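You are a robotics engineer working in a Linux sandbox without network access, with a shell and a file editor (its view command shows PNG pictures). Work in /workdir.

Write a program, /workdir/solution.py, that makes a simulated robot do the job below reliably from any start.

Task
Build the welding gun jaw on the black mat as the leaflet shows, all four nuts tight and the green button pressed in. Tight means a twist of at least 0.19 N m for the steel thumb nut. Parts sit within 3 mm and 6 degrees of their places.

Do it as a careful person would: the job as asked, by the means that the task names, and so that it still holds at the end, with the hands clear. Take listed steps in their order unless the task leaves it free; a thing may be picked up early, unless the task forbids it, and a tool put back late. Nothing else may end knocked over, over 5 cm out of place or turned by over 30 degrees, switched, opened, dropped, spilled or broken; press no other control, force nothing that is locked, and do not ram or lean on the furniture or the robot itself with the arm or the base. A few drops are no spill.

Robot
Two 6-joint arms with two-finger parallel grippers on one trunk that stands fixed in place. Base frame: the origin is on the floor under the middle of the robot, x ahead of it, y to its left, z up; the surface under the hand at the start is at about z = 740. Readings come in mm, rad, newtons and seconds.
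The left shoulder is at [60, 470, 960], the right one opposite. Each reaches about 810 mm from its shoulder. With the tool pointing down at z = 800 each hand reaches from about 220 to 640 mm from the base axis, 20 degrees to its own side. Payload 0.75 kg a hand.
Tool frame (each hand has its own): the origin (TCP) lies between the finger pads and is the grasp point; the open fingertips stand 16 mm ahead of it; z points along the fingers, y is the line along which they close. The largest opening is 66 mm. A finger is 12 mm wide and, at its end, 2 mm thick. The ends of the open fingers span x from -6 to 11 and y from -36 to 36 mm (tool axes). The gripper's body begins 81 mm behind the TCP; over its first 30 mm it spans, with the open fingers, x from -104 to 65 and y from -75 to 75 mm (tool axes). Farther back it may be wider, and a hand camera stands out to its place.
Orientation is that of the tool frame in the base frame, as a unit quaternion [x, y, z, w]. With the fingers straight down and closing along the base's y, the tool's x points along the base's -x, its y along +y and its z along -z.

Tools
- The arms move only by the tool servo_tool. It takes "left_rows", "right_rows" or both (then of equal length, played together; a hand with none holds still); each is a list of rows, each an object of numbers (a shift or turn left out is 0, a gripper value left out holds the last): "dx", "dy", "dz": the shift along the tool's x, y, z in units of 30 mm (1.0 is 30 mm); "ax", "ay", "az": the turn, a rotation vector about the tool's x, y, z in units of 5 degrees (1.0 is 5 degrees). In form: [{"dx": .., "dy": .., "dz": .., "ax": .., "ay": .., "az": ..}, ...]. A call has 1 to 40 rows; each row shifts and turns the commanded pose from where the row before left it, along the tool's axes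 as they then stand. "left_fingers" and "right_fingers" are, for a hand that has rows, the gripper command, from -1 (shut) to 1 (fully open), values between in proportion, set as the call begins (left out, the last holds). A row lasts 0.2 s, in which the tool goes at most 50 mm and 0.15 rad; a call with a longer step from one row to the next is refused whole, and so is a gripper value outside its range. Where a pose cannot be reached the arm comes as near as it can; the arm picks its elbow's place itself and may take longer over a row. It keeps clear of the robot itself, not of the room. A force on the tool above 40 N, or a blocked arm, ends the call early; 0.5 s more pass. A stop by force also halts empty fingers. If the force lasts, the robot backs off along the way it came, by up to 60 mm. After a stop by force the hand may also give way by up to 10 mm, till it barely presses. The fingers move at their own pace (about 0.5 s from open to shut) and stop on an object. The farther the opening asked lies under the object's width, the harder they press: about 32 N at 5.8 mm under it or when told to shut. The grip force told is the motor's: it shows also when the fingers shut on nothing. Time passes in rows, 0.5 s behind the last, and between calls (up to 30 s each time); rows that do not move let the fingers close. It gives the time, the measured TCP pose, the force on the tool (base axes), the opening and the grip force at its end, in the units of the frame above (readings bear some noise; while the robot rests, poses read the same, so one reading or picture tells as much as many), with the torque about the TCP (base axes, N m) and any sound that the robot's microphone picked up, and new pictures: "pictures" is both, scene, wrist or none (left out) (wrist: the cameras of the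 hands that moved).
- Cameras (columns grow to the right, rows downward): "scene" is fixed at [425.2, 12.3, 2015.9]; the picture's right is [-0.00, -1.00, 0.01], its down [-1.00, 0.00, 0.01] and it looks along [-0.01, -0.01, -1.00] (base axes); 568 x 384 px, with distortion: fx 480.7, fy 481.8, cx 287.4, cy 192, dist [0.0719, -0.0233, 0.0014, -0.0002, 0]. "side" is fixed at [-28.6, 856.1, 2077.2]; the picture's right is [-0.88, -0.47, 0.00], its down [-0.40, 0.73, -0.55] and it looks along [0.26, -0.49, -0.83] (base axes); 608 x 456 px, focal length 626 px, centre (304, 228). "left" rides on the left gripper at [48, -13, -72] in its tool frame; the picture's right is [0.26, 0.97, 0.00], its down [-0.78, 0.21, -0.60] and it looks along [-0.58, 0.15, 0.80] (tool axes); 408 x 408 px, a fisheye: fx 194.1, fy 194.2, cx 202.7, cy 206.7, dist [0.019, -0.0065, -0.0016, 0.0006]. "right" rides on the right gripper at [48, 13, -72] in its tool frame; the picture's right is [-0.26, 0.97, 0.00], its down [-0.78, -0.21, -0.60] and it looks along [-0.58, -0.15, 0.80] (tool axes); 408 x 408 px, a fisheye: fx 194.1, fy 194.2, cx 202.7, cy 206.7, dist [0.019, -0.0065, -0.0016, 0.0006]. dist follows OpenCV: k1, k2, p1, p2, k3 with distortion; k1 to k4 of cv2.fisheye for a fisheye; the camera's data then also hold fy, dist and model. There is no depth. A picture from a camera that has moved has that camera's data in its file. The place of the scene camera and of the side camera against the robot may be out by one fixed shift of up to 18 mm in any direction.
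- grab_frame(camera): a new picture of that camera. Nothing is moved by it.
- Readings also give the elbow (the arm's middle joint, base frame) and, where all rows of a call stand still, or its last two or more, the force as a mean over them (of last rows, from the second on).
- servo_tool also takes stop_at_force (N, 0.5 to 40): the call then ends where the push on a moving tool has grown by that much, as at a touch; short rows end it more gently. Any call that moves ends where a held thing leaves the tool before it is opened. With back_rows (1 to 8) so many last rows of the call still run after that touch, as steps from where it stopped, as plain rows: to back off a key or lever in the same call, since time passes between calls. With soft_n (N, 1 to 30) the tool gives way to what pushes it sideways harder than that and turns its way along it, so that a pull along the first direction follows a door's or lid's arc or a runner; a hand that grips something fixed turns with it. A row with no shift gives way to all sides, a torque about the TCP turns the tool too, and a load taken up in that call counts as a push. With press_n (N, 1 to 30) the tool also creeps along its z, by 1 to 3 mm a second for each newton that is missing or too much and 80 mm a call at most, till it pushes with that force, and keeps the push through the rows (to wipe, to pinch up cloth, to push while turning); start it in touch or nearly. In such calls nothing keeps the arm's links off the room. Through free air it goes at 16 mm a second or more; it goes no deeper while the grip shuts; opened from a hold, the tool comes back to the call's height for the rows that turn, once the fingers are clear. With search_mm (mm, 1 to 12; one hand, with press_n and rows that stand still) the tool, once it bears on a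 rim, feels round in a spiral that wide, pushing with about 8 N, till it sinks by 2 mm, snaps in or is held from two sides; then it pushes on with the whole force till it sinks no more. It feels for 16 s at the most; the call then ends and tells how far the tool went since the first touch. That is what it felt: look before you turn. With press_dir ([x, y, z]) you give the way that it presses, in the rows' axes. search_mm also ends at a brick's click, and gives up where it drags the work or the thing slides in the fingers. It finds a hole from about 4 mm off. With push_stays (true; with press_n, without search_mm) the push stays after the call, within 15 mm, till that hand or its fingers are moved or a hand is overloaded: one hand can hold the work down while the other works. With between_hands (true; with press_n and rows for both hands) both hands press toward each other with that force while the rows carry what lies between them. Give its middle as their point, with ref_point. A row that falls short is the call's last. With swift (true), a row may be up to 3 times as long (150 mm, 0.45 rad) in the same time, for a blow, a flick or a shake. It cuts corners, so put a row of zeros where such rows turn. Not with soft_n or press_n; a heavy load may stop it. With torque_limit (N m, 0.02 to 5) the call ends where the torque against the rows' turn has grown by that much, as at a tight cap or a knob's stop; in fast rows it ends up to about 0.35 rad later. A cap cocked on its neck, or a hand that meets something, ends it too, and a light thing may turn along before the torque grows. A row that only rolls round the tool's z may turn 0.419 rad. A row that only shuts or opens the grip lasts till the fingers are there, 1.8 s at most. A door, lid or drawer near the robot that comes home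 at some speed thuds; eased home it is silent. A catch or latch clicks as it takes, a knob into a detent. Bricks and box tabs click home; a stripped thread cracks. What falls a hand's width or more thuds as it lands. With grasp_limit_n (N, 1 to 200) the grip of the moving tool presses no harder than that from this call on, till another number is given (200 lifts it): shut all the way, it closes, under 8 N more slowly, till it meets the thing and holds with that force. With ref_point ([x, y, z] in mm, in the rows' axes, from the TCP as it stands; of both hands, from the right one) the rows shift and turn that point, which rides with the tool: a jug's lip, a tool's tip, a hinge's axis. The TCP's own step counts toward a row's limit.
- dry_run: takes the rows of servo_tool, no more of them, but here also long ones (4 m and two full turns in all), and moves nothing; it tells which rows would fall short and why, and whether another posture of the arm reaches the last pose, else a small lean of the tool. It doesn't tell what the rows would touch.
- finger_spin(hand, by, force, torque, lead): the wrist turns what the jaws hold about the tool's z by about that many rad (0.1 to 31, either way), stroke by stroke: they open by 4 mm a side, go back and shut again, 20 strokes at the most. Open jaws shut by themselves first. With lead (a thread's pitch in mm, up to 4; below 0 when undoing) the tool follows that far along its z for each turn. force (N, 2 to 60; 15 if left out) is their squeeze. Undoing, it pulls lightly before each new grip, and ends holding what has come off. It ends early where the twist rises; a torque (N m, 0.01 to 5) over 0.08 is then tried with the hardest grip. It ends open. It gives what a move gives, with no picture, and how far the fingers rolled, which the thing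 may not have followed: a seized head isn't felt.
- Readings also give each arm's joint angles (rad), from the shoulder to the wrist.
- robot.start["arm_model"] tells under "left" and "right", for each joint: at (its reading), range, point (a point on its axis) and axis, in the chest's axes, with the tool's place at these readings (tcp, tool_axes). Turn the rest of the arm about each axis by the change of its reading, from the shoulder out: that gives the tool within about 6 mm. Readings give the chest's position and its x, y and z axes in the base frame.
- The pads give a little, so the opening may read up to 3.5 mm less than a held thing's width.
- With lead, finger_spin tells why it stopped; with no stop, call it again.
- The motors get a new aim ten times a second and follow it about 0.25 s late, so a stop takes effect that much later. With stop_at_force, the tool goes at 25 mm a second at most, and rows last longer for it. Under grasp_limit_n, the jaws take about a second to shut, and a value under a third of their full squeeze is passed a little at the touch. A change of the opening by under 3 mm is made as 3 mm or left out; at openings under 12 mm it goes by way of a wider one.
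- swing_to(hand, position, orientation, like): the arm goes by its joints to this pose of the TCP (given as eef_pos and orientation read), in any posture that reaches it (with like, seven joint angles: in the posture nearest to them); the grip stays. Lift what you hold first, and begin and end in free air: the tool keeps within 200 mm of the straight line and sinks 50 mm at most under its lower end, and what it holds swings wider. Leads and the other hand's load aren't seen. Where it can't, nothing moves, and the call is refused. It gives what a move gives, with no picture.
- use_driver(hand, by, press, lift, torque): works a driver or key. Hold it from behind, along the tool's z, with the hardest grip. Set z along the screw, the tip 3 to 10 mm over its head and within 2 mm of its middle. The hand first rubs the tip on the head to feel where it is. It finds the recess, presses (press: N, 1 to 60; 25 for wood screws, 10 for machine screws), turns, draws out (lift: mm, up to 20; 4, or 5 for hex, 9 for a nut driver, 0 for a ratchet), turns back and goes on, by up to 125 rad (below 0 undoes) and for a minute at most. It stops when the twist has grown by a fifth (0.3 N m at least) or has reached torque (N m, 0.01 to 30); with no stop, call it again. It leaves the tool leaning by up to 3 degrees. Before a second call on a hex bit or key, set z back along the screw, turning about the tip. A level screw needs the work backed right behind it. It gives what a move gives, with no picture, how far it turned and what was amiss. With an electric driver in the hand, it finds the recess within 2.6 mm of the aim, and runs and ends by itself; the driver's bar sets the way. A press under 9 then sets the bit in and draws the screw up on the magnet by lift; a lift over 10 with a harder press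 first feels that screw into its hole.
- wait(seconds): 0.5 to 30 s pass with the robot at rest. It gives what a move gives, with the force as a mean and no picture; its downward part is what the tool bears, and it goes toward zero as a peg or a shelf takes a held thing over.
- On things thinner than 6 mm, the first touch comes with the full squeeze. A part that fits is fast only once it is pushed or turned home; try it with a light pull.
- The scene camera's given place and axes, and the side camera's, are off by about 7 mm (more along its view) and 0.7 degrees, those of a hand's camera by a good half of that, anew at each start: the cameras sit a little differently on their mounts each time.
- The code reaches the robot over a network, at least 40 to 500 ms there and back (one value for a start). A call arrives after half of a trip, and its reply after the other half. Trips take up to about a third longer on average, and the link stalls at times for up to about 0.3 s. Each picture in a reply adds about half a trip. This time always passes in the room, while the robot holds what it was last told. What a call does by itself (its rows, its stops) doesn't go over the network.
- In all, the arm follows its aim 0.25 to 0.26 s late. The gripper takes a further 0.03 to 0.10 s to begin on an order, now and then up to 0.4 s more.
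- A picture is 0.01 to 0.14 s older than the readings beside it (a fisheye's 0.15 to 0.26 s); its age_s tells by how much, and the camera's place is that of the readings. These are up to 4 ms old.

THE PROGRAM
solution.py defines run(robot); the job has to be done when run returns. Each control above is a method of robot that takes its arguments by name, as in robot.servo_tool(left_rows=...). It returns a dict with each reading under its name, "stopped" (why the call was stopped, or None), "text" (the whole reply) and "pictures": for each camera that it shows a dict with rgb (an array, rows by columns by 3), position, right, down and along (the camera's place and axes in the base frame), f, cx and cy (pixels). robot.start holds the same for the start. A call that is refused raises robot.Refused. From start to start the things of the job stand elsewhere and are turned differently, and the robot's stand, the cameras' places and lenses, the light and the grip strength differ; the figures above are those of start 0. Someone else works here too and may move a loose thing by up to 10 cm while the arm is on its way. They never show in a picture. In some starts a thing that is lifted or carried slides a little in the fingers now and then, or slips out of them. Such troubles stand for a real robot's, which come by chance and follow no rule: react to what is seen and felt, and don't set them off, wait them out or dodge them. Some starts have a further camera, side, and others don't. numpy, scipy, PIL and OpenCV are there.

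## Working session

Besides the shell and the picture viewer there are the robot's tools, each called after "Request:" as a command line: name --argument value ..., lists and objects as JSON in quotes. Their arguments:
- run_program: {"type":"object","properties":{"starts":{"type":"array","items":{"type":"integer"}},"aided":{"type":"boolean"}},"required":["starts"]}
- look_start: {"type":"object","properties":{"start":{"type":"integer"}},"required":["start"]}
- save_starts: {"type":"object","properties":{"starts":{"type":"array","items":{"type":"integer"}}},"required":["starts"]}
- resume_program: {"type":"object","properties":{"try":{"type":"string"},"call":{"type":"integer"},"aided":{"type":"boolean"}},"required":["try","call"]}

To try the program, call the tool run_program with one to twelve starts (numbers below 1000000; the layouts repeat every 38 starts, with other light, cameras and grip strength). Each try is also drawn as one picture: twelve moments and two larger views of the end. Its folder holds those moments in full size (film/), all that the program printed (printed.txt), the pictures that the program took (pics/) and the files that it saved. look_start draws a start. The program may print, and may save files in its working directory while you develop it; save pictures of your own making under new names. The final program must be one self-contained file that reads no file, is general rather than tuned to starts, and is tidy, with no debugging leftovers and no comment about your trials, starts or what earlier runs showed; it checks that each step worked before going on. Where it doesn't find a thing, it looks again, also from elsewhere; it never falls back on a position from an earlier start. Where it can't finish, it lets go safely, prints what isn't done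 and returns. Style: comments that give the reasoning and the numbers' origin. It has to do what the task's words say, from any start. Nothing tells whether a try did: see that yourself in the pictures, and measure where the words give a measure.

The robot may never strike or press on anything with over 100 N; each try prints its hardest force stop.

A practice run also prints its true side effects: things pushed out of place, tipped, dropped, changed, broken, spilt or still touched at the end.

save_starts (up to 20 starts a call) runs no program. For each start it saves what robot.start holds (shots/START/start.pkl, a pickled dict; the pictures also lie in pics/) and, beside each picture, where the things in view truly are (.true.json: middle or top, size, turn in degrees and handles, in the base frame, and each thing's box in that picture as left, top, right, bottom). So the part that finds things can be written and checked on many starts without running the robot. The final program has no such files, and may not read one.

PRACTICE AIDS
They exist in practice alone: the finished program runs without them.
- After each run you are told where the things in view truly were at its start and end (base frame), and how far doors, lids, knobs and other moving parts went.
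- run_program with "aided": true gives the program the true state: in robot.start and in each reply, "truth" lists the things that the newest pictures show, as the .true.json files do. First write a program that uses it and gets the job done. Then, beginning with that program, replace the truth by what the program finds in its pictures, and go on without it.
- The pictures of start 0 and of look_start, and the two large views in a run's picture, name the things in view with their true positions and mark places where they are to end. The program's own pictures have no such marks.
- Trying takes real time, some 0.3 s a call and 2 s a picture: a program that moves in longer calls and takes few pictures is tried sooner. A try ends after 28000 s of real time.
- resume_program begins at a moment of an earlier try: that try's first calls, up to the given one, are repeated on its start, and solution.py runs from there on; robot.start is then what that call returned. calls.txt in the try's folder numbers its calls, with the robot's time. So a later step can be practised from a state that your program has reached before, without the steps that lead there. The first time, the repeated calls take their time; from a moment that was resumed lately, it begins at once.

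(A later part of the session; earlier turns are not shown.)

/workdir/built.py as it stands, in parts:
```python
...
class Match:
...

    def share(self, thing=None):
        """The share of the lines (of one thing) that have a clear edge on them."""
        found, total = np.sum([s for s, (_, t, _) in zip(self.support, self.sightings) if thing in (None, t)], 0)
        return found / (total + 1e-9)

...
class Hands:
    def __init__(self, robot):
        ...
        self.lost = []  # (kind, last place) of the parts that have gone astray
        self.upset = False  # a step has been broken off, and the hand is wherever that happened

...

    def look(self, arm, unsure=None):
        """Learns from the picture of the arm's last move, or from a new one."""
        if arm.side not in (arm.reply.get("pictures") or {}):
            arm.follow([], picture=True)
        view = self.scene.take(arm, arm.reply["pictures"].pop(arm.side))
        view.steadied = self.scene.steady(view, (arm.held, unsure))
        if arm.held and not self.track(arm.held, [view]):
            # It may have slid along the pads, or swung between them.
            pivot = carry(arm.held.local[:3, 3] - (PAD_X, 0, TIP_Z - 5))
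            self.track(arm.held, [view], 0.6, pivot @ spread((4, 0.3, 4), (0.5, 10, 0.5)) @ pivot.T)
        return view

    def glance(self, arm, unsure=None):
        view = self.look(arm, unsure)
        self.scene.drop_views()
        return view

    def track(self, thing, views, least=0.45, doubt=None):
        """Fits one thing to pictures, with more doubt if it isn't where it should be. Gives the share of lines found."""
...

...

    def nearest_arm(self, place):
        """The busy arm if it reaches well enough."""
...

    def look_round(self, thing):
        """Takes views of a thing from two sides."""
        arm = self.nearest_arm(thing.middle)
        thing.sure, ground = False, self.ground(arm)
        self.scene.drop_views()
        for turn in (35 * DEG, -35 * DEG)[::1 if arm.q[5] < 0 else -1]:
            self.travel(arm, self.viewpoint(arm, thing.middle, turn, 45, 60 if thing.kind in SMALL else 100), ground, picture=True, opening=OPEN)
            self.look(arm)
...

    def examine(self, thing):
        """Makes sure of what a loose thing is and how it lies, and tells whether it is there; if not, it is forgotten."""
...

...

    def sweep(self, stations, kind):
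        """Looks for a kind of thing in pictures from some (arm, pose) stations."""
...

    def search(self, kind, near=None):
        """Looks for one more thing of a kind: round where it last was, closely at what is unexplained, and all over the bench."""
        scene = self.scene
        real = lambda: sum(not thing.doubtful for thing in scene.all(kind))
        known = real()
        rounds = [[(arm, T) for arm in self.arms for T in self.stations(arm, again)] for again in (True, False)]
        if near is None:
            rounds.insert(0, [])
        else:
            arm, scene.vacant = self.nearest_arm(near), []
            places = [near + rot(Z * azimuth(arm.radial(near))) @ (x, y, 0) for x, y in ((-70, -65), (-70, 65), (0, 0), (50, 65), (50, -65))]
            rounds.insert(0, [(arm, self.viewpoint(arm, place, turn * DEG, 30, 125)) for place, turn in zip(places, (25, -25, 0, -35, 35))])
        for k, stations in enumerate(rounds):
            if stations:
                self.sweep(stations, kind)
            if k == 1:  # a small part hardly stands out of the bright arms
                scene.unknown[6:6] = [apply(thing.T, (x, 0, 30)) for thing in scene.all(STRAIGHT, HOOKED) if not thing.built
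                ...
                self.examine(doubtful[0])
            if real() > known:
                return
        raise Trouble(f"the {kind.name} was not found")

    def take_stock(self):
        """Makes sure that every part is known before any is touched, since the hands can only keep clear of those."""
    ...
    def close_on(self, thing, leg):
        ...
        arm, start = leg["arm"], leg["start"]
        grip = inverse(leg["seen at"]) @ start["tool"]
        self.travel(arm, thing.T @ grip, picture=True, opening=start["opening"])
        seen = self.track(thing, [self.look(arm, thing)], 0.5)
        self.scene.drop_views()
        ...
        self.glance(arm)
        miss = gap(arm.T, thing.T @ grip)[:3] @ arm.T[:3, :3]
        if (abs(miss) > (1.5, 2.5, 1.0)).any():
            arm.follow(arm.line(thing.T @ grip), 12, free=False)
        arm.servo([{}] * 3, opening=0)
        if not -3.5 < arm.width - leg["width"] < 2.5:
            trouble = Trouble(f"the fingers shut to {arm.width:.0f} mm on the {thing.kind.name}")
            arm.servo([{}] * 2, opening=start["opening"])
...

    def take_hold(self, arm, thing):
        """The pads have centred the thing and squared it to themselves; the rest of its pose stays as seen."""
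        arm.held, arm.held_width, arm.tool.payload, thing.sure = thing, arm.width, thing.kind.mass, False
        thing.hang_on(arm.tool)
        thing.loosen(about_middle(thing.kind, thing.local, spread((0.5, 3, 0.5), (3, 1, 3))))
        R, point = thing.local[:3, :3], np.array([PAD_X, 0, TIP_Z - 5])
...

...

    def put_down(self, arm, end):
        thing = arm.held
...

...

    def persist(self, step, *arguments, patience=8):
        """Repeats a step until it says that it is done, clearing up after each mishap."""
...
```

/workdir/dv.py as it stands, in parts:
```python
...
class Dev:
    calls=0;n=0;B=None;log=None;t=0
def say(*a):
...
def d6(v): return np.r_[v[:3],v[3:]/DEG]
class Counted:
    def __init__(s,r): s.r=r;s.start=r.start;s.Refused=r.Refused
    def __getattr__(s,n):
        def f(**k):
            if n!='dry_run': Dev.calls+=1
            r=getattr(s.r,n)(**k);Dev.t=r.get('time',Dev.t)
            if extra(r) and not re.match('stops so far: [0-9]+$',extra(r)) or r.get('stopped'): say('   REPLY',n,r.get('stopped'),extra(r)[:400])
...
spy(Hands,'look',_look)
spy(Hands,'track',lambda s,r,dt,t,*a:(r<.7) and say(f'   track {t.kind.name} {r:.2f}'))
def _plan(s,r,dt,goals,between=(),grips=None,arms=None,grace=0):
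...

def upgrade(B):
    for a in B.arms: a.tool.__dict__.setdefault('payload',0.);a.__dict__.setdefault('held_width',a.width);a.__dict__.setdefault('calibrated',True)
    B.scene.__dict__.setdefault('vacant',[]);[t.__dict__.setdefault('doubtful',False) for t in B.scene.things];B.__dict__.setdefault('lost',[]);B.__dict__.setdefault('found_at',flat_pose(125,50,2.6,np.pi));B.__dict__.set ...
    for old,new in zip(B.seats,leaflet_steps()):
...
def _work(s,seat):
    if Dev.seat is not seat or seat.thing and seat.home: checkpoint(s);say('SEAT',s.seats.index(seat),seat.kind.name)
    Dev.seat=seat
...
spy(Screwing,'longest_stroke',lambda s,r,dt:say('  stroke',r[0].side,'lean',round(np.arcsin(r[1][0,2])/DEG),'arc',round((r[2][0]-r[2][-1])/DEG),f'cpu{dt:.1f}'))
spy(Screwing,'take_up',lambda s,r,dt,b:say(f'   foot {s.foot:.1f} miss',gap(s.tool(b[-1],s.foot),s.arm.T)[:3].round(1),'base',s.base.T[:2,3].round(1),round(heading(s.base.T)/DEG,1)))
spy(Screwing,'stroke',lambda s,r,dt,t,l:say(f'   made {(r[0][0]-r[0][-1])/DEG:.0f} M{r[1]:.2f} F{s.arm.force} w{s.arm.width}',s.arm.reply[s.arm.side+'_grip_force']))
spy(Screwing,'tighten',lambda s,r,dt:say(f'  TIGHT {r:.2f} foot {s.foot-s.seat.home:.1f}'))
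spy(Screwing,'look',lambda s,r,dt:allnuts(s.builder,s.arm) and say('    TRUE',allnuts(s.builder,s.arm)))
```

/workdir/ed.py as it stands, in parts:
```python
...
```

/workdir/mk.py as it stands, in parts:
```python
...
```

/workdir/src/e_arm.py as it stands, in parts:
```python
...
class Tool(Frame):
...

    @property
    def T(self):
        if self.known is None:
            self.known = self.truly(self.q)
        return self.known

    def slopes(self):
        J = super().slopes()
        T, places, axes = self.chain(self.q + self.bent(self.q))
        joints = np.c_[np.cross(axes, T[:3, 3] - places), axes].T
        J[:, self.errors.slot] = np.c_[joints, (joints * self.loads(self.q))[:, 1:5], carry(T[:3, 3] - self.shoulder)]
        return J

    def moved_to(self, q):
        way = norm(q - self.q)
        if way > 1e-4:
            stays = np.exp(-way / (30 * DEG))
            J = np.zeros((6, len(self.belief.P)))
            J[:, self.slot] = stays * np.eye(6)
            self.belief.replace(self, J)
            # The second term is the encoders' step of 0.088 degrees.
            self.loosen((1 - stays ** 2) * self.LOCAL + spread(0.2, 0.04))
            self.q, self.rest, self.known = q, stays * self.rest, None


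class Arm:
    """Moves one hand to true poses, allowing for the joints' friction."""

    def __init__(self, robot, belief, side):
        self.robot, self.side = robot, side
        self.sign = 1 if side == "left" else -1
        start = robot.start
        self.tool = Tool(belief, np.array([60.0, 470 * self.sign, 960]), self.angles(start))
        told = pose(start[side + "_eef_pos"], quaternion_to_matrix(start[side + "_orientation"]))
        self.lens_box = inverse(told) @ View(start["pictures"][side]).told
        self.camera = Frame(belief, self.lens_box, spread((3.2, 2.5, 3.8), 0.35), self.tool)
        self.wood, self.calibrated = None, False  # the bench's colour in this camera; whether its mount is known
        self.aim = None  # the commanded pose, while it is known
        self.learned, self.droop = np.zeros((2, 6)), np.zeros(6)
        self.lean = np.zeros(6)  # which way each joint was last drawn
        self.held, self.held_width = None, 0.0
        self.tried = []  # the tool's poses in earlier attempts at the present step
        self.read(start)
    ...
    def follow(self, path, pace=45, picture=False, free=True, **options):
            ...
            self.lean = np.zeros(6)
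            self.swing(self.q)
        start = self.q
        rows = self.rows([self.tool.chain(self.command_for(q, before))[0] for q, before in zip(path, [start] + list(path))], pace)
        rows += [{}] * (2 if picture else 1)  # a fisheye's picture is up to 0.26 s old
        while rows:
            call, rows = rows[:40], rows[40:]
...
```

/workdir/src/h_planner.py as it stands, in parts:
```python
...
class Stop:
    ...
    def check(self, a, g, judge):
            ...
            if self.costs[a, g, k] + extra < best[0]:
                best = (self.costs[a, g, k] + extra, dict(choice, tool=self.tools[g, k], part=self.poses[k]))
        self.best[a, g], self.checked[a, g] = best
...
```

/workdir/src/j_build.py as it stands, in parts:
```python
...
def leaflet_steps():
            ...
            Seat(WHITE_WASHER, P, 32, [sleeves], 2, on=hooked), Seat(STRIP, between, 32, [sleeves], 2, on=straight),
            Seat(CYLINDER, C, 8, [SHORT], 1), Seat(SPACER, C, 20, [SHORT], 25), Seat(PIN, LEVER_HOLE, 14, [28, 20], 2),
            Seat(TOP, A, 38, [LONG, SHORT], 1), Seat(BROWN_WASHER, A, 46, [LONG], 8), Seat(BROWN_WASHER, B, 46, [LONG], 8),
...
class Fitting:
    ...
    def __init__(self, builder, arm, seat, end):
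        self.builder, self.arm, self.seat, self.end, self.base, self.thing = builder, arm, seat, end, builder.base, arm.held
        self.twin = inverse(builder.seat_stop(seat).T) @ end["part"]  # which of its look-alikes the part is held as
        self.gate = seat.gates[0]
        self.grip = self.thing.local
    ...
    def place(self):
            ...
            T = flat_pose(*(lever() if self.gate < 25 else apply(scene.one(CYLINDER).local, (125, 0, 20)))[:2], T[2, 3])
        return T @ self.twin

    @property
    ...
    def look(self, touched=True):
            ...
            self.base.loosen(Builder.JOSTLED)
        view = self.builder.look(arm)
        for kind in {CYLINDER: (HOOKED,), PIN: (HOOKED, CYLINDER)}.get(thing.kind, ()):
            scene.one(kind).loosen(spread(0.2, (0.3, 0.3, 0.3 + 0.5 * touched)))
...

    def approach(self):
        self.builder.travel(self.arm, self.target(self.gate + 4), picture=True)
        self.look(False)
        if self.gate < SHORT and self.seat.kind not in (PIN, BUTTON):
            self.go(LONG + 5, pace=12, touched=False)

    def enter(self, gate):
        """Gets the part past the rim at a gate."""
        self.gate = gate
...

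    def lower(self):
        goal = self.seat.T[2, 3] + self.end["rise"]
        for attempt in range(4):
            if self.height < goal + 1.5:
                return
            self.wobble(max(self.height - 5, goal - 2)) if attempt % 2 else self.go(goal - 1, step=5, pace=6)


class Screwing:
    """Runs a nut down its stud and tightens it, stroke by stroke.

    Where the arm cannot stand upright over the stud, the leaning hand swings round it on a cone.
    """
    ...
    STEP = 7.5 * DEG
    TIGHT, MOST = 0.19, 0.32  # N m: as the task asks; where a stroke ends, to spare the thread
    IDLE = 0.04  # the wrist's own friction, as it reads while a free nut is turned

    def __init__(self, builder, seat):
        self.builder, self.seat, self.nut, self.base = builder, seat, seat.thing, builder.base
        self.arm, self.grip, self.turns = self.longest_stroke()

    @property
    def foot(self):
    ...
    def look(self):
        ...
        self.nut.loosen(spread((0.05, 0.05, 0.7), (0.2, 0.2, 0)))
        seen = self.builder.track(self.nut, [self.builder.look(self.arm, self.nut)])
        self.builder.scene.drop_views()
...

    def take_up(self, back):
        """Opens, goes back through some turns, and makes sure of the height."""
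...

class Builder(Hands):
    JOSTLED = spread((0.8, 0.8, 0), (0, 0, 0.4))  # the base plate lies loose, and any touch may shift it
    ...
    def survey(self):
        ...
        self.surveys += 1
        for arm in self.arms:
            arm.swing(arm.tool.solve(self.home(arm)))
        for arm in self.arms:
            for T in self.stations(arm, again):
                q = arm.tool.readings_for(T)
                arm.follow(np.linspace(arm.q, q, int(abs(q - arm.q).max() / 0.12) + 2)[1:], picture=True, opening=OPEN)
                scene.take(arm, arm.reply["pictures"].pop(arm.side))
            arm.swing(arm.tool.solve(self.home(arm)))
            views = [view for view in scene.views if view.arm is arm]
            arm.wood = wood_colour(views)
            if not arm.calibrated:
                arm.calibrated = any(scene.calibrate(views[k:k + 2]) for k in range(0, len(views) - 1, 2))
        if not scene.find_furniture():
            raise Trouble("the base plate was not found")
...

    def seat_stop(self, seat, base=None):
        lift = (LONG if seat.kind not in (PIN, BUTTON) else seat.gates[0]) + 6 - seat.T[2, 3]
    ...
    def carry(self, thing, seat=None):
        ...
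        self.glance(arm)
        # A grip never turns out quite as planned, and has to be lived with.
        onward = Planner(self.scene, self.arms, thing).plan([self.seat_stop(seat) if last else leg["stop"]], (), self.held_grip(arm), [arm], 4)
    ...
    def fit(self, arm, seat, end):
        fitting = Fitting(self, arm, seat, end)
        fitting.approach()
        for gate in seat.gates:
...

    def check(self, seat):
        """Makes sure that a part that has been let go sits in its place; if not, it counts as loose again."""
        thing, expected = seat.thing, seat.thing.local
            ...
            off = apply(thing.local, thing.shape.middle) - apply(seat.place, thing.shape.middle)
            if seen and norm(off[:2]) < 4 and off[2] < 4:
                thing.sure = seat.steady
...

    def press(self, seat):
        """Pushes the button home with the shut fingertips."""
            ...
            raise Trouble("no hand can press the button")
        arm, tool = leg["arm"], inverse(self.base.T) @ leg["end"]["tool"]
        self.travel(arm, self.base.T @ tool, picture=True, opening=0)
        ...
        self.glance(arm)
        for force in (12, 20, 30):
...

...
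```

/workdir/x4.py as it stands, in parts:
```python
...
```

```bash
cd /workdir; python3 - <<'E'
import re,numpy as np
for s in (2,14,20,22,30):
    L=open(f'runs/040_start{s}/log.txt').read().split('\n');seat=None;D={}
    for i,l in enumerate(L):
        m=re.search(r'SEAT (\d+)',l)
        if m: seat=int(m[1])
        m=re.match(r'\[(\d+) \d+s\]    o\d+ . (\S+)',l)
        if m and any(' gate ' in x or 'foot' in x and 'miss' in x for x in L[i+1:i+4]):
            D.setdefault(seat,[]).append(0 if m[2] in('False','None') else float(m[2]))
    print(s,' '.join(f'{k}:{min(v):.2f}/{np.median(v):.2f}' for k,v in D.items()))
E
sed -n '/SEAT 0/,/SEAT 1 /p' runs/040_start22/log.txt | cut -c1-170 | head -40
```

```text
2 0:0.82/0.91 1:0.87/0.88 2:0.63/0.94 3:0.83/0.90 4:0.86/0.88 5:0.85/0.92 6:0.73/0.82 7:0.74/0.84 8:0.89/0.91 9:0.87/0.88 10:0.86/0.88 11:0.78/0.81 12:0.77/0.80 13:0.81/0.88 14:0.78/0.80 15:0.76/0.85 16:0.71/0.85 17:0.66/0.93 18:0.55/0.80
14 0:0.71/0.87 1:0.92/0.93 2:0.80/0.87 3:0.86/0.90 4:0.83/0.91 5:0.84/0.90 6:0.76/0.88 7:0.78/0.85 8:0.74/0.89 9:0.74/0.94 10:0.76/0.87 11:0.71/0.86 12:0.00/0.00
20 0:0.62/0.89 1:0.67/0.84 2:0.61/0.88 3:0.84/0.92 4:0.88/0.93 5:0.83/0.90 6:0.75/0.80 7:0.75/0.79
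22 0:0.81/0.92 1:0.81/0.86 2:0.75/0.86 3:0.85/0.91 4:0.83/0.89 5:0.71/0.88 6:0.51/0.83 7:0.77/0.81 8:0.84/0.92 9:0.82/0.88 10:0.78/0.85 11:0.84/0.88 12:0.68/1.00 13:0.81/0.82 14:0.82/0.86
30 0:0.71/0.89 1:0.86/0.89 2:0.80/0.86 3:0.79/0.90 4:0.78/0.82 5:0.79/0.84 6:0.77/0.78 7:0.75/0.79 8:0.79/0.83 9:0.00/0.91 10:0.81/0.86 11:0.67/0.81 12:0.00/0.83 13:0.74/0.82 14:0.88/0.89 15:0.73/0.85 16:0.79/0.84 17:0.73/0.75 18:0.74/0.82
[34 147s] SEAT 0 brass bush
[35 151s]    o6 l 0.85 s1.1 n5 F[ 0.92 -1.19  1.59] w65.9 z809 cpu0.1
[36 155s]    o7 l 0.78 s1.0 n6 F[ 0.52 -0.77  1.83] w65.9 z806 cpu0.1
[36 155s]   confirm brass bush True [335. 177. 749.] [('bush', 142, 0.93, 91)] cpu0.3
[36 155s]   plan left g0 cost 2.66 tilt 51 q6 -157 open 34 rise 0.0  -> GOAL [454.  56. 751.] tilt 37 q6 91 open 34 rise 0.7  cpu0.3
[36 155s]   plan left g0 cost 2.66 tilt 51 q6 -157 open 34 rise 0.0  -> GOAL [454.  56. 751.] tilt 37 q6 91 open 34 rise 0.7  cpu1.1
[37 164s]    o8 l 0.83 s1.9 n4 F[-1.03  2.39  2.15] w34.0 z794 cpu0.1
[38 167s]    o9 l 0.83 s2.3 n5 F[-0.48  2.45  2.61] w34.0 z760 cpu0.1
[40 169s]   hold w16.7 mid [6.99 0.01 8.62]
[41 171s]    o10 l 0.81 s1.9 n6 F[ 1.51 -3.25 -4.05] w16.7 z793 cpu0.1
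[41 171s]   plan left g4 cost 2.20  -> GOAL [455.  56. 751.] tilt 38 q6 88 open 34 rise 1.3  cpu0.0
[43 181s]    o11 l 0.90 s1.9 n7 F[-0.54 -0.23  1.  ] w16.7 z829 cpu0.1
[43 181s]      gate 57.0 h 69.2 miss [-1.67 -1.25 -0.56  0.44 -2.15]
[44 184s]    o12 l 0.91 s2.0 n7 F[-1.37  2.39  1.27] w16.7 z818 cpu0.0
[44 184s]      gate 57.0 h 57.1 miss [ 0.   -0.24 -0.74  0.6  -1.27]
[45 186s]    o13 l 0.92 s1.8 n7 F[0.22 0.73 1.16] w16.5 z810 cpu0.1
[45 186s]      gate 57.0 h 49.2 miss [ 0.49 -0.24 -0.5   0.16  0.13]
[46 189s]    o14 l 0.92 s5.1 n5 F[-16.99  18.49  27.94] w16.5 z793 cpu0.1
[46 189s]      gate 57.0 h 32.0 miss [ 0.88  0.87  0.11 -0.03 -1.16]
[46 189s]      wobble
[47 193s]    o15 l 0.93 s2.1 n5 F[-4.72  6.62  7.07] w16.5 z792 cpu0.1
[47 193s]      gate 57.0 h 30.9 miss [ 0.98  1.28 -1.44 -0.07 -0.79]
[48 196s]    o16 l 0.92 s4.2 n5 F[-17.1   19.24  28.46] w16.5 z793 cpu0.1
[48 196s]      gate 57.0 h 31.7 miss [ 1.03  1.26 -0.59  0.03 -1.25]
[48 196s]      wobble
[49 200s]    o17 l 0.94 s1.6 n5 F[-3.63  6.55  4.46] w16.5 z792 cpu0.1
[49 200s]      gate 57.0 h 30.0 miss [ 1.13  1.34 -2.58  0.57 -1.  ]
[51 203s]    o18 l 0.87 s2.6 n7 F[ 3.11 -4.53 -2.55] w33.6 z812 cpu0.1
[51 203s]   RESULT [ 0.34  0.08 -0.25] z 37.2 tilt 0.3 base [408.31 169.12] -89.3
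[51 203s]     TRUE brass pivot bush [126.8  50.1  23.2] yaw 34.0 tilt 0 foot/top [ 8.7 38.7]
[51 203s] SEAT 1 white sleeve
```

```bash
cd /workdir; grep -n -B3 -A3 'o[0-9]* . False' runs/040_start30/log.txt | cut -c1-150 | head -64
```

```text
12-[35 145s]    o6 r 0.87 s0.8 n6 F[ 2.72  3.07 -1.81] w65.9 z835 cpu0.0
13-[36 149s]    o7 r 0.90 s1.7 n6 F[ 2.99  2.91 -1.38] w65.9 z837 cpu0.1
14-[36 149s]   confirm thumb nut False [ 282. -230.  776.] [('nut', 22, 0.48, 103), ('nut', 2, 0.33, 0)] cpu0.3
15:[37 154s]    o8 r False F[-6.31 -1.12  0.07] w65.9 z833 cpu0.0
16:[38 158s]    o9 r False F[-4.78 -1.68 -0.28] w65.9 z836 cpu0.1
17-[38 158s]   confirm thumb nut False [ 592. -318.  776.] [] cpu0.2
18-[39 162s]    o10 r 0.90 s1.1 n2 F[ 5.11  1.48 -1.81] w65.9 z807 cpu0.1
19-[40 166s]    o11 r 0.82 s0.6 n2 F[-1.64 -0.01 -1.18] w65.9 z809 cpu0.1
--
37-[56 227s]    o25 l 0.91 s1.3 n3 F[ 4.83 -2.56 -0.89] w65.9 z885 cpu0.1
38-[57 231s]    o26 l 0.93 s0.8 n1 F[ 4.72 -0.89 -1.05] w65.9 z885 cpu0.0
39-[58 235s]    o27 l 1.00 s0.4 n1 F[-3.02 -0.55  0.87] w65.9 z886 cpu0.0
40:[59 237s]    o28 l False F[-3.93  0.08  0.49] w65.9 z885 cpu0.0
41:[60 240s]    o29 l False F[ 4.58 -0.26 -1.89] w65.9 z884 cpu0.0
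42-[61 243s]    o30 l 1.00 s0.5 n1 F[-5.19  1.7   0.58] w65.9 z883 cpu0.0
43-[62 246s]    o31 l 0.93 s0.7 n2 F[-5.31  3.63  0.15] w65.9 z885 cpu0.0
44-[63 250s]    o32 l 1.00 s0.8 n2 F[-7.52  6.89 -0.35] w65.9 z883 cpu0.0
--
51-[72 285s]    o39 r 0.83 s0.9 n4 F[-3.84 -2.   -0.31] w65.9 z885 cpu0.1
52-[73 289s]    o40 r 0.92 s1.1 n4 F[-4.11 -3.89 -0.28] w65.9 z883 cpu0.1
53-[74 291s]    o41 r 0.97 s1.0 n3 F[-4.51 -3.28  0.43] w65.9 z884 cpu0.0
54:[75 295s]    o42 r False F[ 5.46  1.84 -1.05] w65.9 z885 cpu0.1
55:[76 299s]    o43 r False F[ 5.29  0.14 -1.17] w65.9 z885 cpu0.1
56:[77 301s]    o44 r False F[-3.82 -0.04  0.97] w65.9 z885 cpu0.0
57:[78 304s]    o45 r False F[-5.05 -1.76  0.18] w65.9 z885 cpu0.0
58-[79 307s]    o46 r 1.00 s0.7 n1 F[-5.79 -3.46  0.44] w65.9 z884 cpu0.0
59-[80 314s]    o47 r 0.95 s1.0 n5 F[ 3.77  3.42 -1.48] w65.9 z885 cpu0.1
60-[81 319s]    o48 r 0.76 s1.3 n6 F[ 3.8   2.59 -0.92] w65.9 z886 cpu0.1
--
300-[252 829s]     TRUE brown insulating strip [45.2 -1.  35.4] yaw 90.0 tilt 0 foot/top [32.7 38.7]
301-[252 829s]     TRUE brown insulating strip [44.2 -0.9 11.4] yaw -90.0 tilt 0 foot/top [ 8.7 14.7]
302-[252 829s] SEAT 9 air cylinder
303:[253 834s]    o167 r False F[ 4.6   1.29 -1.42] w65.9 z854 cpu0.1
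304:[254 838s]    o168 r False F[-3.33 -1.08  1.01] w65.9 z854 cpu0.1
305-[254 838s]   plan right g0 cost 1.81 tilt 15 q6 73 open 41 rise 0.0  -> GOAL [507.  24. 750.] tilt 15 q6 126 open 32 rise 0.0  cpu0.1
306:[255 843s]    o169 r False F[-3.51 -0.03  1.49] w41.1 z803 cpu0.0
307-[256 845s]    o170 r 0.77 s0.8 n1 F[ 0.76 -0.08  2.  ] w41.1 z767 cpu0.0
308-[257 846s]   hold w25.5 mid [ 2.63  0.   13.89]
309:[258 848s]    o171 r False F[-0.11  0.56 -5.24] w25.5 z802 cpu0.1
310-[258 848s]   plan right g4 cost 1.59  -> GOAL [507.  24. 750.] tilt 14 q6 126 open 34 rise 0.0  cpu0.0
311-[259 855s]    o172 r 0.92 s1.8 n4 F[-8.5  -6.87 -1.85] w25.5 z841 cpu0.1
312-[259 855s]      gate 57.0 h 71.3 miss [-0.22  0.09 -0.1   0.18 -0.05]
--
388-[314 1018s]    o210 r 1.00 s0.2 n1 F[ 6.44 -0.58 -1.24] w65.5 z878 cpu0.0
389-[314 1018s]   found [array([ 595., -493.,  759.])]
390-[315 1021s]    o211 r 1.00 s0.4 n1 F[ 7.39 -1.17 -1.02] w65.5 z859 cpu0.0
391:[316 1025s]    o212 r False F[ 5.06  0.31 -1.19] w65.5 z860 cpu0.0
392-[316 1025s]   plan right g0 cost 1.21 tilt 0 q6 12 open 35 rise 0.0  -> GOAL [407.  18. 781.] tilt 0 q6 137 open 35 rise 0.0  cpu0.0
393:[317 1027s]    o213 r False F[-7.34  0.53  0.74] w34.8 z814 cpu0.0
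394-[318 1030s]    o214 r 0.85 s1.1 n1 F[ 1.07 -0.15  1.6 ] w34.8 z772 cpu0.0
395-[319 1031s]   hold w19.6 mid [ 1.08  3.19 11.81]
396:[320 1033s]    o215 r False F[ 1.19 -0.52 -7.77] w19.6 z806 cpu0.0
397-[320 1033s]   plan right g4 cost 1.16  -> GOAL [407.  18. 781.] tilt 1 q6 136 open 37 rise 0.0  cpu0.0
398-[321 1039s]    o216 r 0.93 s0.2 n1 F[-7.49 -7.21 -4.83] w19.6 z852 cpu0.0
399-[321 1039s]      gate 62.0 h 77.5 miss [-0.15 -1.17  0.04 -0.31  0.06]
--
866-[742 2356s]    REPLY servo_tool None stops so far: 1, the hardest at 40 N
867-[742 2356s]    made 105 M0.01 F[ 2.9 -2.4 -2.4] w0.0 24.5
868-[743 2361s]    REPLY servo_tool None stops so far: 1, the hardest at 40 N
869:[743 2361s]    o359 l False F[-3.06  4.34  0.81] w35.9 z811 cpu0.1
870-[743 2361s]    track thumb nut 0.00
871-[743 2361s]     TRUE {'top': (-82, 0, [781.0, 821.0])}
872-[744 2362s]    REPLY servo_tool None stops so far: 1, the hardest at 40 N
--
```

```bash
cd /workdir; cat > e2.py <<'E'
from ed import *
sub('i','''        self.upset = False  # a step''','''        self.misses = {}  # how many searches in a row have failed, by kind
        self.upset = False  # a step''')
between('i','    def look(self, arm','    def glance(','''    def look(self, arm, unsure=None):
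        """Learns from the picture of the arm's last move, or from a new one."""
        if arm.side not in (arm.reply.get("pictures") or {}):
            arm.follow([], picture=True)
        view = self.scene.take(arm, arm.reply["pictures"].pop(arm.side))
        view.steadied = self.scene.steady(view, (arm.held, unsure))
        if thing := arm.held:  # it may have slid along the pads, or swung between them
            pads = pose((PAD_X, 0, TIP_Z - 5))
            swung = [pads @ pose(R=rot(Y * swing * DEG)) @ inverse(pads) @ thing.local
                     for swing in ((0,) if thing.kind in SMALL else (0, 20, -20, 40, -40, 60, -60))]
            pivots = [carry((T - pads)[:3, 3]) for T in swung]
            self.track(thing, [view], others=[(T, M @ spread((4, 0.3, 4), (0.5, 10, 0.5)) @ M.T) for T, M in zip(swung, pivots)])
        return view

''')
between('i','    def track(self','    def nearest_arm','''    def track(self, thing, views, least=0.45, others=()):
        """Fits one thing to pictures, and gives the share of its lines found, or 0 if that isn't above least.

        Unless it plainly is where it should be, it is tried with more doubt, and then in others (pose, doubt).
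        """
        believed, best = thing.local, (least,)
        doubt = about_middle(thing.kind, believed, thing.wobble(2.5, 4))
        for k, (T, extra) in enumerate([(believed, 0 * doubt), (believed, doubt), *others]):
            thing.local = T
            thing.loosen(extra)
            match = self.scene.fit(views, [thing], least=3)
            thing.loosen(-extra)
            worth = match.share() - 0.15 * (k > 1) if match else 0  # a wide search also finds chance likenesses
            if worth > best[0]:
                best = (worth, T, extra, match)
                if worth > 0.7:
                    break
        thing.local = believed
        if len(best) == 1:
            return 0
        _, thing.local, extra, match = best
        thing.loosen(extra)
        match.keep()
        return match.share()

    def viewpoint(self, arm, place, turn, back=45, height=60):
        """A pose from which the camera sees a place at a slant between the open fingers, turned so far from the arm's line.

        Close to the robot's platform there is no room to stand back, and the hand goes farther round.
        """
        towards = azimuth(arm.radial(place))
        lean = np.arcsin(np.clip((norm((place - arm.tool.shoulder)[:2]) - back - 550) / HAND, 0, 0.55))
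        for looks in towards + turn + np.copysign(35 * DEG, turn) * np.arange(4):
            position = place + height * Z - back * rot(Z * looks)[:, 0]
            if position[0] > 235:
                break
        return pose(position, leaning(lean, towards, looks))

    def round_about(self, place):
        """Five (arm, pose) stations that cover 15 cm round a place."""
        arm = self.nearest_arm(place)
        places = [place + rot(Z * azimuth(arm.radial(place))) @ (x, y, 0) for x, y in ((-70, -65), (-70, 65), (0, 0), (50, 65), (50, -65))]
        return [(arm, self.viewpoint(arm, place, turn * DEG, 30, 125)) for place, turn in zip(places, (25, -25, 0, -35, 35))]

    def visit(self, stations):
        """Takes views from some (arm, pose) stations."""
        ground = Ground(self.scene.things)
        self.scene.drop_views()
        for arm, T in stations:
            self.travel(arm, T, ground, picture=True, opening=OPEN)
            self.look(arm)
        return self.scene.views

''')
between('i','    def look_round(','    def examine(','''    def look_round(self, thing):
        """Takes views of a thing from two sides."""
        arm, thing.sure = self.nearest_arm(thing.middle), False
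        turns = (35 * DEG, -35 * DEG)[::1 if arm.q[5] < 0 else -1]
        return self.visit([(arm, self.viewpoint(arm, thing.middle, turn, 45, 60 if thing.kind in SMALL else 100)) for turn in turns])

''')
between('i','    def sweep(','            if k == 1:','''    def search(self, kind, near=None):
        """Looks for one more thing of a kind: round where it last was, closely at what is unexplained, and all over the bench."""
        scene, misses = self.scene, self.misses.get(kind, 0)
        real = lambda: sum(not thing.doubtful for thing in scene.all(kind))
        known = real()
        if misses or near is not None:
            scene.vacant = []
        rounds = [[] if near is None else self.round_about(near)]
        rounds += [[(arm, shifted(T, (-20 * misses, 25 * misses, 0))) for arm in self.arms for T in self.stations(arm, again)] for again in (True, False)]
        for k, stations in enumerate(rounds * (misses < 3)):
            if stations:
                relief = Relief(self.visit(stations))
                scene.find_small(relief) if kind in SMALL else scene.find_large(kind, relief, scene.views)
                scene.drop_views()
''')
sub('i','''            if real() > known:
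                return
        raise''','''            if real() > known:
                self.misses[kind] = 0
                return
        self.misses[kind] = misses + 1
        raise''')
sub('i','''        grip = inverse(leg["seen at"]) @ start["tool"]
''','''        grip = inverse(leg["seen at"]) @ start["tool"]
        arm.tried.append(start["tool"])
''')
sub('i','''        miss = gap(arm.T, thing.T @ grip)[:3] @ arm.T[:3, :3]
        if (abs(miss) > (1.5, 2.5, 1.0)).any():
            arm.follow(arm.line(thing.T @ grip), 12, free=False)
''','''        miss = lambda: gap(arm.T, thing.T @ grip)[:3] @ arm.T[:3, :3]
        if (abs(miss()) > (1.5, 2.5, 1.0)).any():
            arm.follow(arm.line(thing.T @ grip), 12, free=False)
        if (abs(miss()) > (5, 7, 5)).any():
            raise Trouble(f"the hand does not get at the {thing.kind.name}")
''')
between('i','''            trouble = Trouble(f"the fingers''','    def take_hold(','''            raise Trouble(f"the fingers shut to {arm.width:.0f} mm on the {thing.kind.name}")

''')
sub('i','''        thing.hang_on(arm.tool)
        thing.loosen(about''','''        arm.source = dict(part=thing.T, tool=arm.T, rise=1.0, opening=arm.width + 10)
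        thing.hang_on(arm.tool)
        thing.loosen(about''')
between('i','    def put_down(','    def persist(','''    def bring(self, arm, stops):
        """Takes the held part to above one of stops and gives the leg's end, or None if it can't be put there as it is held.

        A grip never turns out quite as planned, and the part may swing on the way.
        """
        thing = arm.held
        for _ in range(3):
            leg = Planner(self.scene, self.arms, thing).plan(stops, (), self.held_grip(arm), [arm], 4)
            if not leg:
                break
            grip = thing.local
            self.travel(arm, leg["end"]["tool"], picture=True)
            seen = thing in self.glance(arm).used or thing.kind in SMALL  # a small one may hardly show against the fingers
            if seen and norm(gap(grip, thing.local)[3:]) < 6 * DEG:
                return leg["end"]
        return None

    def put_down(self, arm, end):
        thing = arm.held
        target = end["part"] @ inverse(thing.local)
        try:
            arm.follow(arm.line(shifted(target, (6 + end["rise"]) * Z), shifted(target, (end["rise"] - 0.5) * Z)), 10, free=False)
        except Trouble:  # it has met something or slipped out, and is best left there
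            self.lose(self.let_go(arm, end["opening"]))
            raise
        self.let_go(arm, end["opening"])
        thing.reset(end["part"], about_middle(thing.kind, end["part"], RESTING + spread((2, 2, 0.5), (0, 0, 3))))
        arm.follow(arm.line(shifted(arm.T, 25 * Z)), 15, free=False)

    def set_aside(self, arm):
        """Lays the held part on a free spot. If it hangs too askew for that, it goes back to where it came from."""
        thing = arm.held
        end = self.bring(arm, Planner(self.scene, self.arms, thing).spots(thing.middle))
        if not end:
            end = arm.source
            self.travel(arm, end["tool"])
            thing.local = inverse(end["tool"]) @ end["part"]  # the bench levels it again
        self.put_down(arm, end)

    def recover(self):
        """After a mishap: gets the busy hand up and empty."""
        arm = self.busy
        self.scene.drop_views()
        if arm is None:
            return
        arm.servo([{}] * 2)
        arm.aim = None
        if arm.emptied:
            self.lose(self.let_go(arm, OPEN / 2))
        elif not arm.held:
            arm.servo([{}] * 3, opening=arm.width + 8)
        arm.follow(arm.line(shifted(arm.T, max(self.ground(arm).rise(arm, arm.T), 5) * Z)), 15, picture=True, free=False)
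        self.glance(arm)
        if arm.held:
            self.set_aside(arm)

''')
sub('e','''        self.held, self.held_width = None, 0.0
''','''        self.held, self.held_width, self.source = None, 0.0, None  # the part in the fingers, its width, and where it lay
''')

# ---- build
sub('j','        view = self.builder.look(arm)\n','        view = self.builder.watch(arm)\n')
between('j','    def approach(','    def enter(','''    def approach(self):
        """Comes down to the studs' tops in free air, so that the last look is a close one."""
        if self.height > max(self.gate, LONG) + 25:
            self.go(max(self.gate, LONG) + 12, pace=12, touched=False)
        if self.gate < SHORT and self.seat.kind not in (PIN, BUTTON):
            self.go(LONG + 5, pace=12, touched=False)

''')
between('j','    def lower(','class Screwing','''    def lower(self):
        """Goes down to the seat in stages, so that a jam is met with 25 N at most. What still jams is left to slide by itself."""
        goal, jams = self.seat.T[2, 3] + self.end["rise"], 0
        while self.height > goal + 1.5 and jams < 2:
            before = self.height
            self.go(max(goal - 1, before - 16), step=5, pace=6)
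            if self.height > max(goal + 1.5, before - 4):
                jams += 1
                self.wobble(max(self.height - 5, goal - 2))


''')
sub('j','''    TIGHT, MOST = 0.19, 0.32  # N m: as the task asks; where a stroke ends, to spare the thread
''','''    # N m: where the nut plainly bears; as the task asks; and enough, since the pads slip at 0.22 to 0.33.
    SNUG, TIGHT, AMPLE = 0.1, 0.19, 0.28
''')
sub('j','''        self.arm, self.grip, self.turns = self.longest_stroke()
''','''        self.arm, self.grip, self.turns = self.longest_stroke()
        self.turn = None  # where on its way round the hand is
''')
sub('j','[self.builder.look(self.arm, self.nut)]','[self.builder.watch(self.arm, self.nut)]')
between('j','    def take_up(','class Builder','''    def take_up(self, turn, within):
        """Opens, goes to a turn, and makes sure that the pads are at the nut's head, within so many mm sideways."""
        arm = self.arm
        if self.turn is None:
            self.builder.travel(arm, self.tool(turn, self.foot), opening=self.OPENING, picture=True)
            self.look()
            self.turn = turn
        back, self.turn = np.linspace(self.turn, turn, int(abs(self.turn - turn) / self.STEP + 1.5)), turn
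        arm.follow([arm.q] * 3 + [arm.tool.readings_for(self.tool(turn, self.foot)) for turn in back], opening=self.OPENING, picture=True)
        if not self.look() and not self.look():
            raise Trouble("the nut has come off its stud")
        for _ in range(3):
            miss = gap(self.tool(turn, self.foot), arm.T)[:3]
            if -2 - min(self.foot - self.seat.home, 1) < miss[2] < 2 and norm(miss[:2]) < within:
                break
            arm.follow(arm.line(self.tool(turn, self.foot)), 8)

    def twists(self, turns, steps):
        """Shuts the fingers and goes through turns, so many steps at a time. Yields the twist felt after each part."""
        arm, path = self.arm, self.readings(turns, self.PITCH)
        for k in range(1, len(path), steps):
            reply = arm.follow(path[:1] * 4 * (k == 1) + path[k:k + steps], free=False, opening=0, torque_limit=self.AMPLE)
            if arm.width < 20:
                raise Trouble("the fingers have lost the nut")
            self.turn = turns[np.argmin([norm(q - arm.q) for q in path])]
            yield reply[arm.side + "_wrist_torque"][2] - self.IDLE
            if reply["stopped"]:
                return

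    def run_down(self):
        """Makes long strokes until the nut bears.

        Pads that go on slipping round a tight nut work their way off it. From snug to slipping is
        about 40 degrees, so for the last turns the twist is felt that often.
        """
        for _ in range(int(12 * 2 * np.pi / (self.turns[0] - self.turns[-1])) + 3):
            self.take_up(self.turns[0], 4)
            low = self.foot < self.seat.home + 3.7
            snug = any(twist > self.SNUG and low for twist in self.twists(self.turns, 5 if low else len(self.turns)))
            self.nut.local = shifted(self.nut.local, Z * (self.turn - self.turns[0]) / (2 * np.pi) * self.PITCH)
            if snug:
                return
        raise Trouble("the nut does not run down")

    def wrench(self):
        """One short stroke, which ends where the pads begin to slip over the head's twelve flats. Gives the greatest twist."""
        turns, peak = self.turns[max(len(self.turns) // 2 - 3, 0):][:7], 0
        self.take_up(turns[0], 2.5)
        for twist in self.twists(turns, 1):
            peak = max(peak, twist)
            if peak > self.AMPLE or self.TIGHT < peak > twist + 0.05:
                break
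        return peak

    def tighten(self):
        """Turns the nut until its twist is ample, or is enough and rises no more from stroke to stroke. Gives that twist."""
        before = self.seat.twist
        if not before:
            self.run_down()
        for _ in range(10):
            twist = self.wrench()
            if twist > self.AMPLE or min(twist, before) > self.TIGHT + 0.01 and abs(twist - before) < 0.035:
                break
            before = twist
        arm = self.arm
        arm.follow([arm.q] * 3 + arm.line(shifted(arm.T, 25 * Z)), 15, picture=True, opening=self.OPENING)
        return max(twist, before)


''')
sub('j','''    def seat_stop(self''','''    @property
    def work(self):
        """The base plate, and what sits on it in a known pose."""
        return [self.base] + [seat.thing for seat in self.seats if seat.thing and seat.thing.sure]

    def watch(self, arm, unsure=None):
        """A look at the work, and a second with more doubt if the work doesn't show where it should."""
        for least in (0.55, 0.45):
            view = self.look(arm, unsure)
            work = [thing for thing in self.work if thing is not unsure]
            found = [thing for thing in work if thing in view.used]
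            if found and view.steadied.share(*found) > least or not self.scene.sightings(view, work, least=25):
                return view
            self.base.loosen(50 * self.JOSTLED)
        raise Trouble("the base plate is not where it was")

    def find_work(self):
        """Makes sure where the base plate is, since a mishap may have shoved it far."""
        scene, base, work = self.scene, self.base, self.work
        marker = next((thing for thing in work if thing.kind is TOP), base)
        believed, offset = base.T, inverse(marker.T) @ base.T

        def fit_at(T):
            base.reset(T, about_middle(BASE, T, RESTING + spread((5, 5, 0), (0, 0, 3))))
            match = scene.fit(scene.views, work)
            return match.share() if match else 0, match

        try:
            for thing in work:
                thing.sure = False
            self.look_round(base)
            share, match = fit_at(believed)
            if share < 0.65:
                found = Relief(self.visit(self.round_about(base.middle))).search(
                    marker.kind, np.eye(3), marker.T[2, 3] - TABLE, scene.random, [], "black" if marker is base else None)
                share, match = fit_at(max([believed] + [T @ offset for _, T in found], key=lambda T: fit_at(T)[0]))
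            if share < 0.5:
                fit_at(believed)
                raise Trouble("the base plate was not found again")
            match.keep()
        finally:
            scene.drop_views()
            for thing in work:
                thing.sure = True

    def recover(self):
        super().recover()
        if self.base:
            self.find_work()

    def seat_stop(self''')
sub('d','''    def share(self, thing=None):
        """The share of the lines (of one thing) that have a clear edge on them."""
        found, total = np.sum([s for s, (_, t, _) in zip(self.support, self.sightings) if thing in (None, t)], 0)''','''    def share(self, *things):
        """The share of the lines (of some things, or of all) that have a clear edge on them."""
        found, total = np.sum([s for s, (_, t, _) in zip(self.support, self.sightings) if t in things or not things], 0)''')
between('j','        # A grip never turns out quite as planned, and has to be lived with.','        fitting.approach()','''        end = self.bring(arm, [self.seat_stop(seat) if last else leg["stop"]])
        if not end:
            self.set_aside(arm)
        elif last:
            self.fit(arm, seat, end)
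        else:
            self.put_down(arm, end)

    def fit(self, arm, seat, end):
        arm.tried.append(end["tool"])
        fitting = Fitting(self, arm, seat, end)
''')
sub('j','''    def check(self, seat):
        """Makes sure that a part that has been let go sits in its place; if not, it counts as loose again."""''','''    def check(self, seat, above=4.0):
        """Makes sure that a part that has been let go sits in its place, at most so many mm high; if not, it counts as loose again."""''')
sub('j','off[2] < 4:','off[2] < above:')
between('j','    def press(','        arm, tool = leg["arm"], inverse(self.base.T)','''    def press(self, thing, forces):
        """Pushes on a part with the shut fingertips, with one force after another until it snaps in."""
        tips = [pose(Z * thing.kind.height, rot(Y * lean * DEG) @ DOWN) @ pose((-PAD_X, 0, -TIP_Z)) for lean in range(-45, 46, 3)]
        grips = dict(T=np.array(tips), width=np.zeros(len(tips)), cost=np.zeros(len(tips)))
        leg = Planner(self.scene, self.arms, thing).plan([Stop(thing.kind, thing.T, 15, 0, True)], (), grips, grace=2)
        if not leg:
            raise Trouble(f"no hand can press the {thing.kind.name}")
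''')
between('j','        for force in (12, 20, 30):','    def tighten(self, seat)','''        for force in forces:
            if "snap" in arm.push(force)["text"]:
                break
        arm.follow(arm.line(shifted(arm.T, 25 * Z)), 15, picture=True, opening=OPEN, free=False)
        self.base.loosen(self.JOSTLED)
        thing.loosen(spread((0, 0, 2), 0))
        self.track(thing, [self.watch(arm, thing)])
        self.scene.drop_views()

''')
sub('j','''        if seat.kind is NUT:
            self.tighten(seat)
        if seat.kind is BUTTON:
            self.press(seat)
''','''        for arm in self.arms:
            arm.tried = []
        high = lambda: seat.thing.local[2, 3] > seat.home + 1.8
        if seat.kind is PIN and high():  # it binds if the eye and the lever's hole are not quite in line
            self.press(seat.thing, (6,))
            self.check(seat, 2.6)
        if seat.kind is NUT:
            self.tighten(seat)
        if seat.kind is BUTTON:
            self.press(seat.thing, (12, 20, 30))
            if high():
                raise Trouble("the button has not gone in")
''')
sub('j','Seat(PIN, LEVER_HOLE, 14, [28, 20], 2)','Seat(PIN, LEVER_HOLE, 14, [28, 20], 2, home=14)')
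E
python3 e2.py && python3 mk.py
```

```text
built
```

```bash
cd /workdir; grep -h 'track [a-z ]* 0\.[0-4]' runs/040_start{2,14,20,22,30}/log.txt | sed 's/.*track//' | sort | uniq -c | sort -rn | head -14; cat > e3.py <<'E'
from ed import *
sub('h','dict(choice, tool=self.tools[g, k], part=self.poses[k])','dict(choice, tool=self.tools[g, k], part=self.poses[k], twin=inverse(self.T) @ self.poses[k])')
sub('j','''        self.twin = inverse(builder.seat_stop(seat).T) @ end["part"]  # which of its look-alikes the part is held as
''','')
sub('j','        return T @ self.twin\n','        return T @ self.end["twin"]  # the look-alike that the part is held as\n')
sub('j','''            self.go(max(self.gate, LONG) + 12, pace=12, touched=False)
''','''            self.go(max(self.gate, LONG) + 12, pace=12, touched=False)
        elif self.seat.kind in (CYLINDER, PIN):
            self.look(False)
''')
sub('j','''            low = self.foot < self.seat.home + 3.7
            snug = any(twist > self.SNUG and low for twist in self.twists(self.turns, 5 if low else len(self.turns)))
''','''            left = self.foot - self.seat.home
            snug = any(twist > self.SNUG and left < 5 for twist in self.twists(self.turns, 5 if left < 3.7 else len(self.turns)))
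''')
sub('j','''                found = Relief(self.visit(self.round_about(base.middle))).search(
                    marker.kind, np.eye(3), marker.T[2, 3] - TABLE, scene.random, [], "black" if marker is base else None)
''','''                relief, loose = Relief(self.visit(self.round_about(base.middle))), [t for t in scene.all(TOP) if not t.built]
                found = relief.search(marker.kind, np.eye(3), marker.T[2, 3] - TABLE, scene.random, loose, "black" if marker is base else None)
''')
sub('e','''            self.swing(self.q)
        start''','''            try:
                self.swing(self.q)
            except Trouble:  # as right beside the robot's own platform; then the readings have to do
                self.aim = self.tool.chain(self.q)[0]
        start''')
sub('i','rise(arm, arm.T), 5) * Z)','rise(arm, arm.T), 40) * Z)')
# harness
sub('dv.py',"spy(Hands,'track',lambda s,r,dt,t,*a:","spy(Finder,'identify',lambda s,r,dt,*a,**k:setattr(s,'answers',r))\nspy(Hands,'track',lambda s,r,dt,t,*a,**k:")
sub('dv.py',"def upgrade(B):\n","def upgrade(B):\n    B.__dict__.setdefault('misses',{});[(a.__dict__.setdefault('tried',[]),a.__dict__.setdefault('source',None)) for a in B.arms]\n")
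between('dv.py',"spy(Screwing,'take_up'","spy(Screwing,'tighten'","""spy(Screwing,'take_up',lambda s,r,dt,t,w:say(f'   foot {s.foot-s.seat.home:.1f} miss',gap(s.tool(t,s.foot),s.arm.T)[:3].round(1),'base',s.base.T[:2,3].round(1),round(heading(s.base.T)/DEG,1)))
_tw=Screwing.twists
def _twists(s,turns,steps):
    out=[]
    try:
        for t in _tw(s,turns,steps): out.append(round(float(t),2));yield t
    finally: say(f'   made {(turns[0]-s.turn)/DEG:.0f} M{out} F{s.arm.force} w{s.arm.width}')
Screwing.twists=_twists
spy(Builder,'find_work',lambda s,r,dt:say('  WORK at',s.base.T[:2,3].round(1),round(heading(s.base.T)/DEG,1),f'cpu{dt:.1f}'))
spy(Hands,'bring',lambda s,r,dt,a,st:r or say('  BRING failed'))
""")
sub('dv.py',"say('SEAT',s.seats.index(seat),seat.kind.name)","say('SEAT',s.seats.index(seat),seat.kind.name,f'wall {time.time()-Dev.t0:.0f} cpu {time.process_time():.0f}')")
sub('dv.py',"calls=0;n=0;B=None;log=None;t=0","calls=0;n=0;B=None;log=None;t=0;t0=time.time();limit=3600")
sub('dv.py',"            if n!='dry_run': Dev.calls+=1\n","            if Dev.t>Dev.limit or Dev.t>1500+110*sum(x.done for x in Dev.B.seats) if Dev.B else 0: raise Abort('time')\n            if n!='dry_run': Dev.calls+=1\n")
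sub('dv.py',"class Counted:","class Abort(Exception): pass\nclass Counted:")
E
python3 e3.py && python3 mk.py dv.py x4.py && (python3 sim.py 1 $(seq 0 18) > s1.txt 2>&1 & python3 sim.py 1 $(seq 19 37) > s2.txt 2>&1; wait; cat s1.txt s2.txt)
```

```text
     53  handle plate 0.00
     49  thumb nut 0.00
      9  black spacer 0.00
      2  brass bush 0.00
      1  thumb nut 0.48
      1  thumb nut 0.47
      1  straight arm 0.00
      1  link pin 0.00
      1  brass bush 0.48
      1  black spacer 0.49
      1  black spacer 0.48
built
Traceback (most recent call last):
  File "/workdir/sim.py", line 69, in <module>
    for s in map(int,sys.argv[2:]): play(s,int(sys.argv[1]))
                                    ~~~~^^^^^^^^^^^^^^^^^^^^
  File "/workdir/sim.py", line 29, in play
    B,rng=make(s,seed);S=B.scene;out=[];t0=time.time()
          ~~~~^^^^^^^^
  File "/workdir/sim.py", line 24, in make
    R=k.rests[rng.choice(len(k.rests),p=[.7,.1,.2])] if k is NUT else np.eye(3)
              ~~~~~~~~~~^^^^^^^^^^^^^^^^^^^^^^^^^^^
  File "numpy/random/_generator.pyx", line 887, in numpy.random._generator.Generator.choice
ValueError: a and p must have same size
Traceback (most recent call last):
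  File "/workdir/sim.py", line 69, in <module>
    for s in map(int,sys.argv[2:]): play(s,int(sys.argv[1]))
                                    ~~~~^^^^^^^^^^^^^^^^^^^^
  File "/workdir/sim.py", line 29, in play
    B,rng=make(s,seed);S=B.scene;out=[];t0=time.time()
          ~~~~^^^^^^^^
  File "/workdir/sim.py", line 24, in make
    R=k.rests[rng.choice(len(k.rests),p=[.7,.1,.2])] if k is NUT else np.eye(3)
              ~~~~~~~~~~^^^^^^^^^^^^^^^^^^^^^^^^^^^
  File "numpy/random/_generator.pyx", line 887, in numpy.random._generator.Generator.choice
ValueError: a and p must have same size
```

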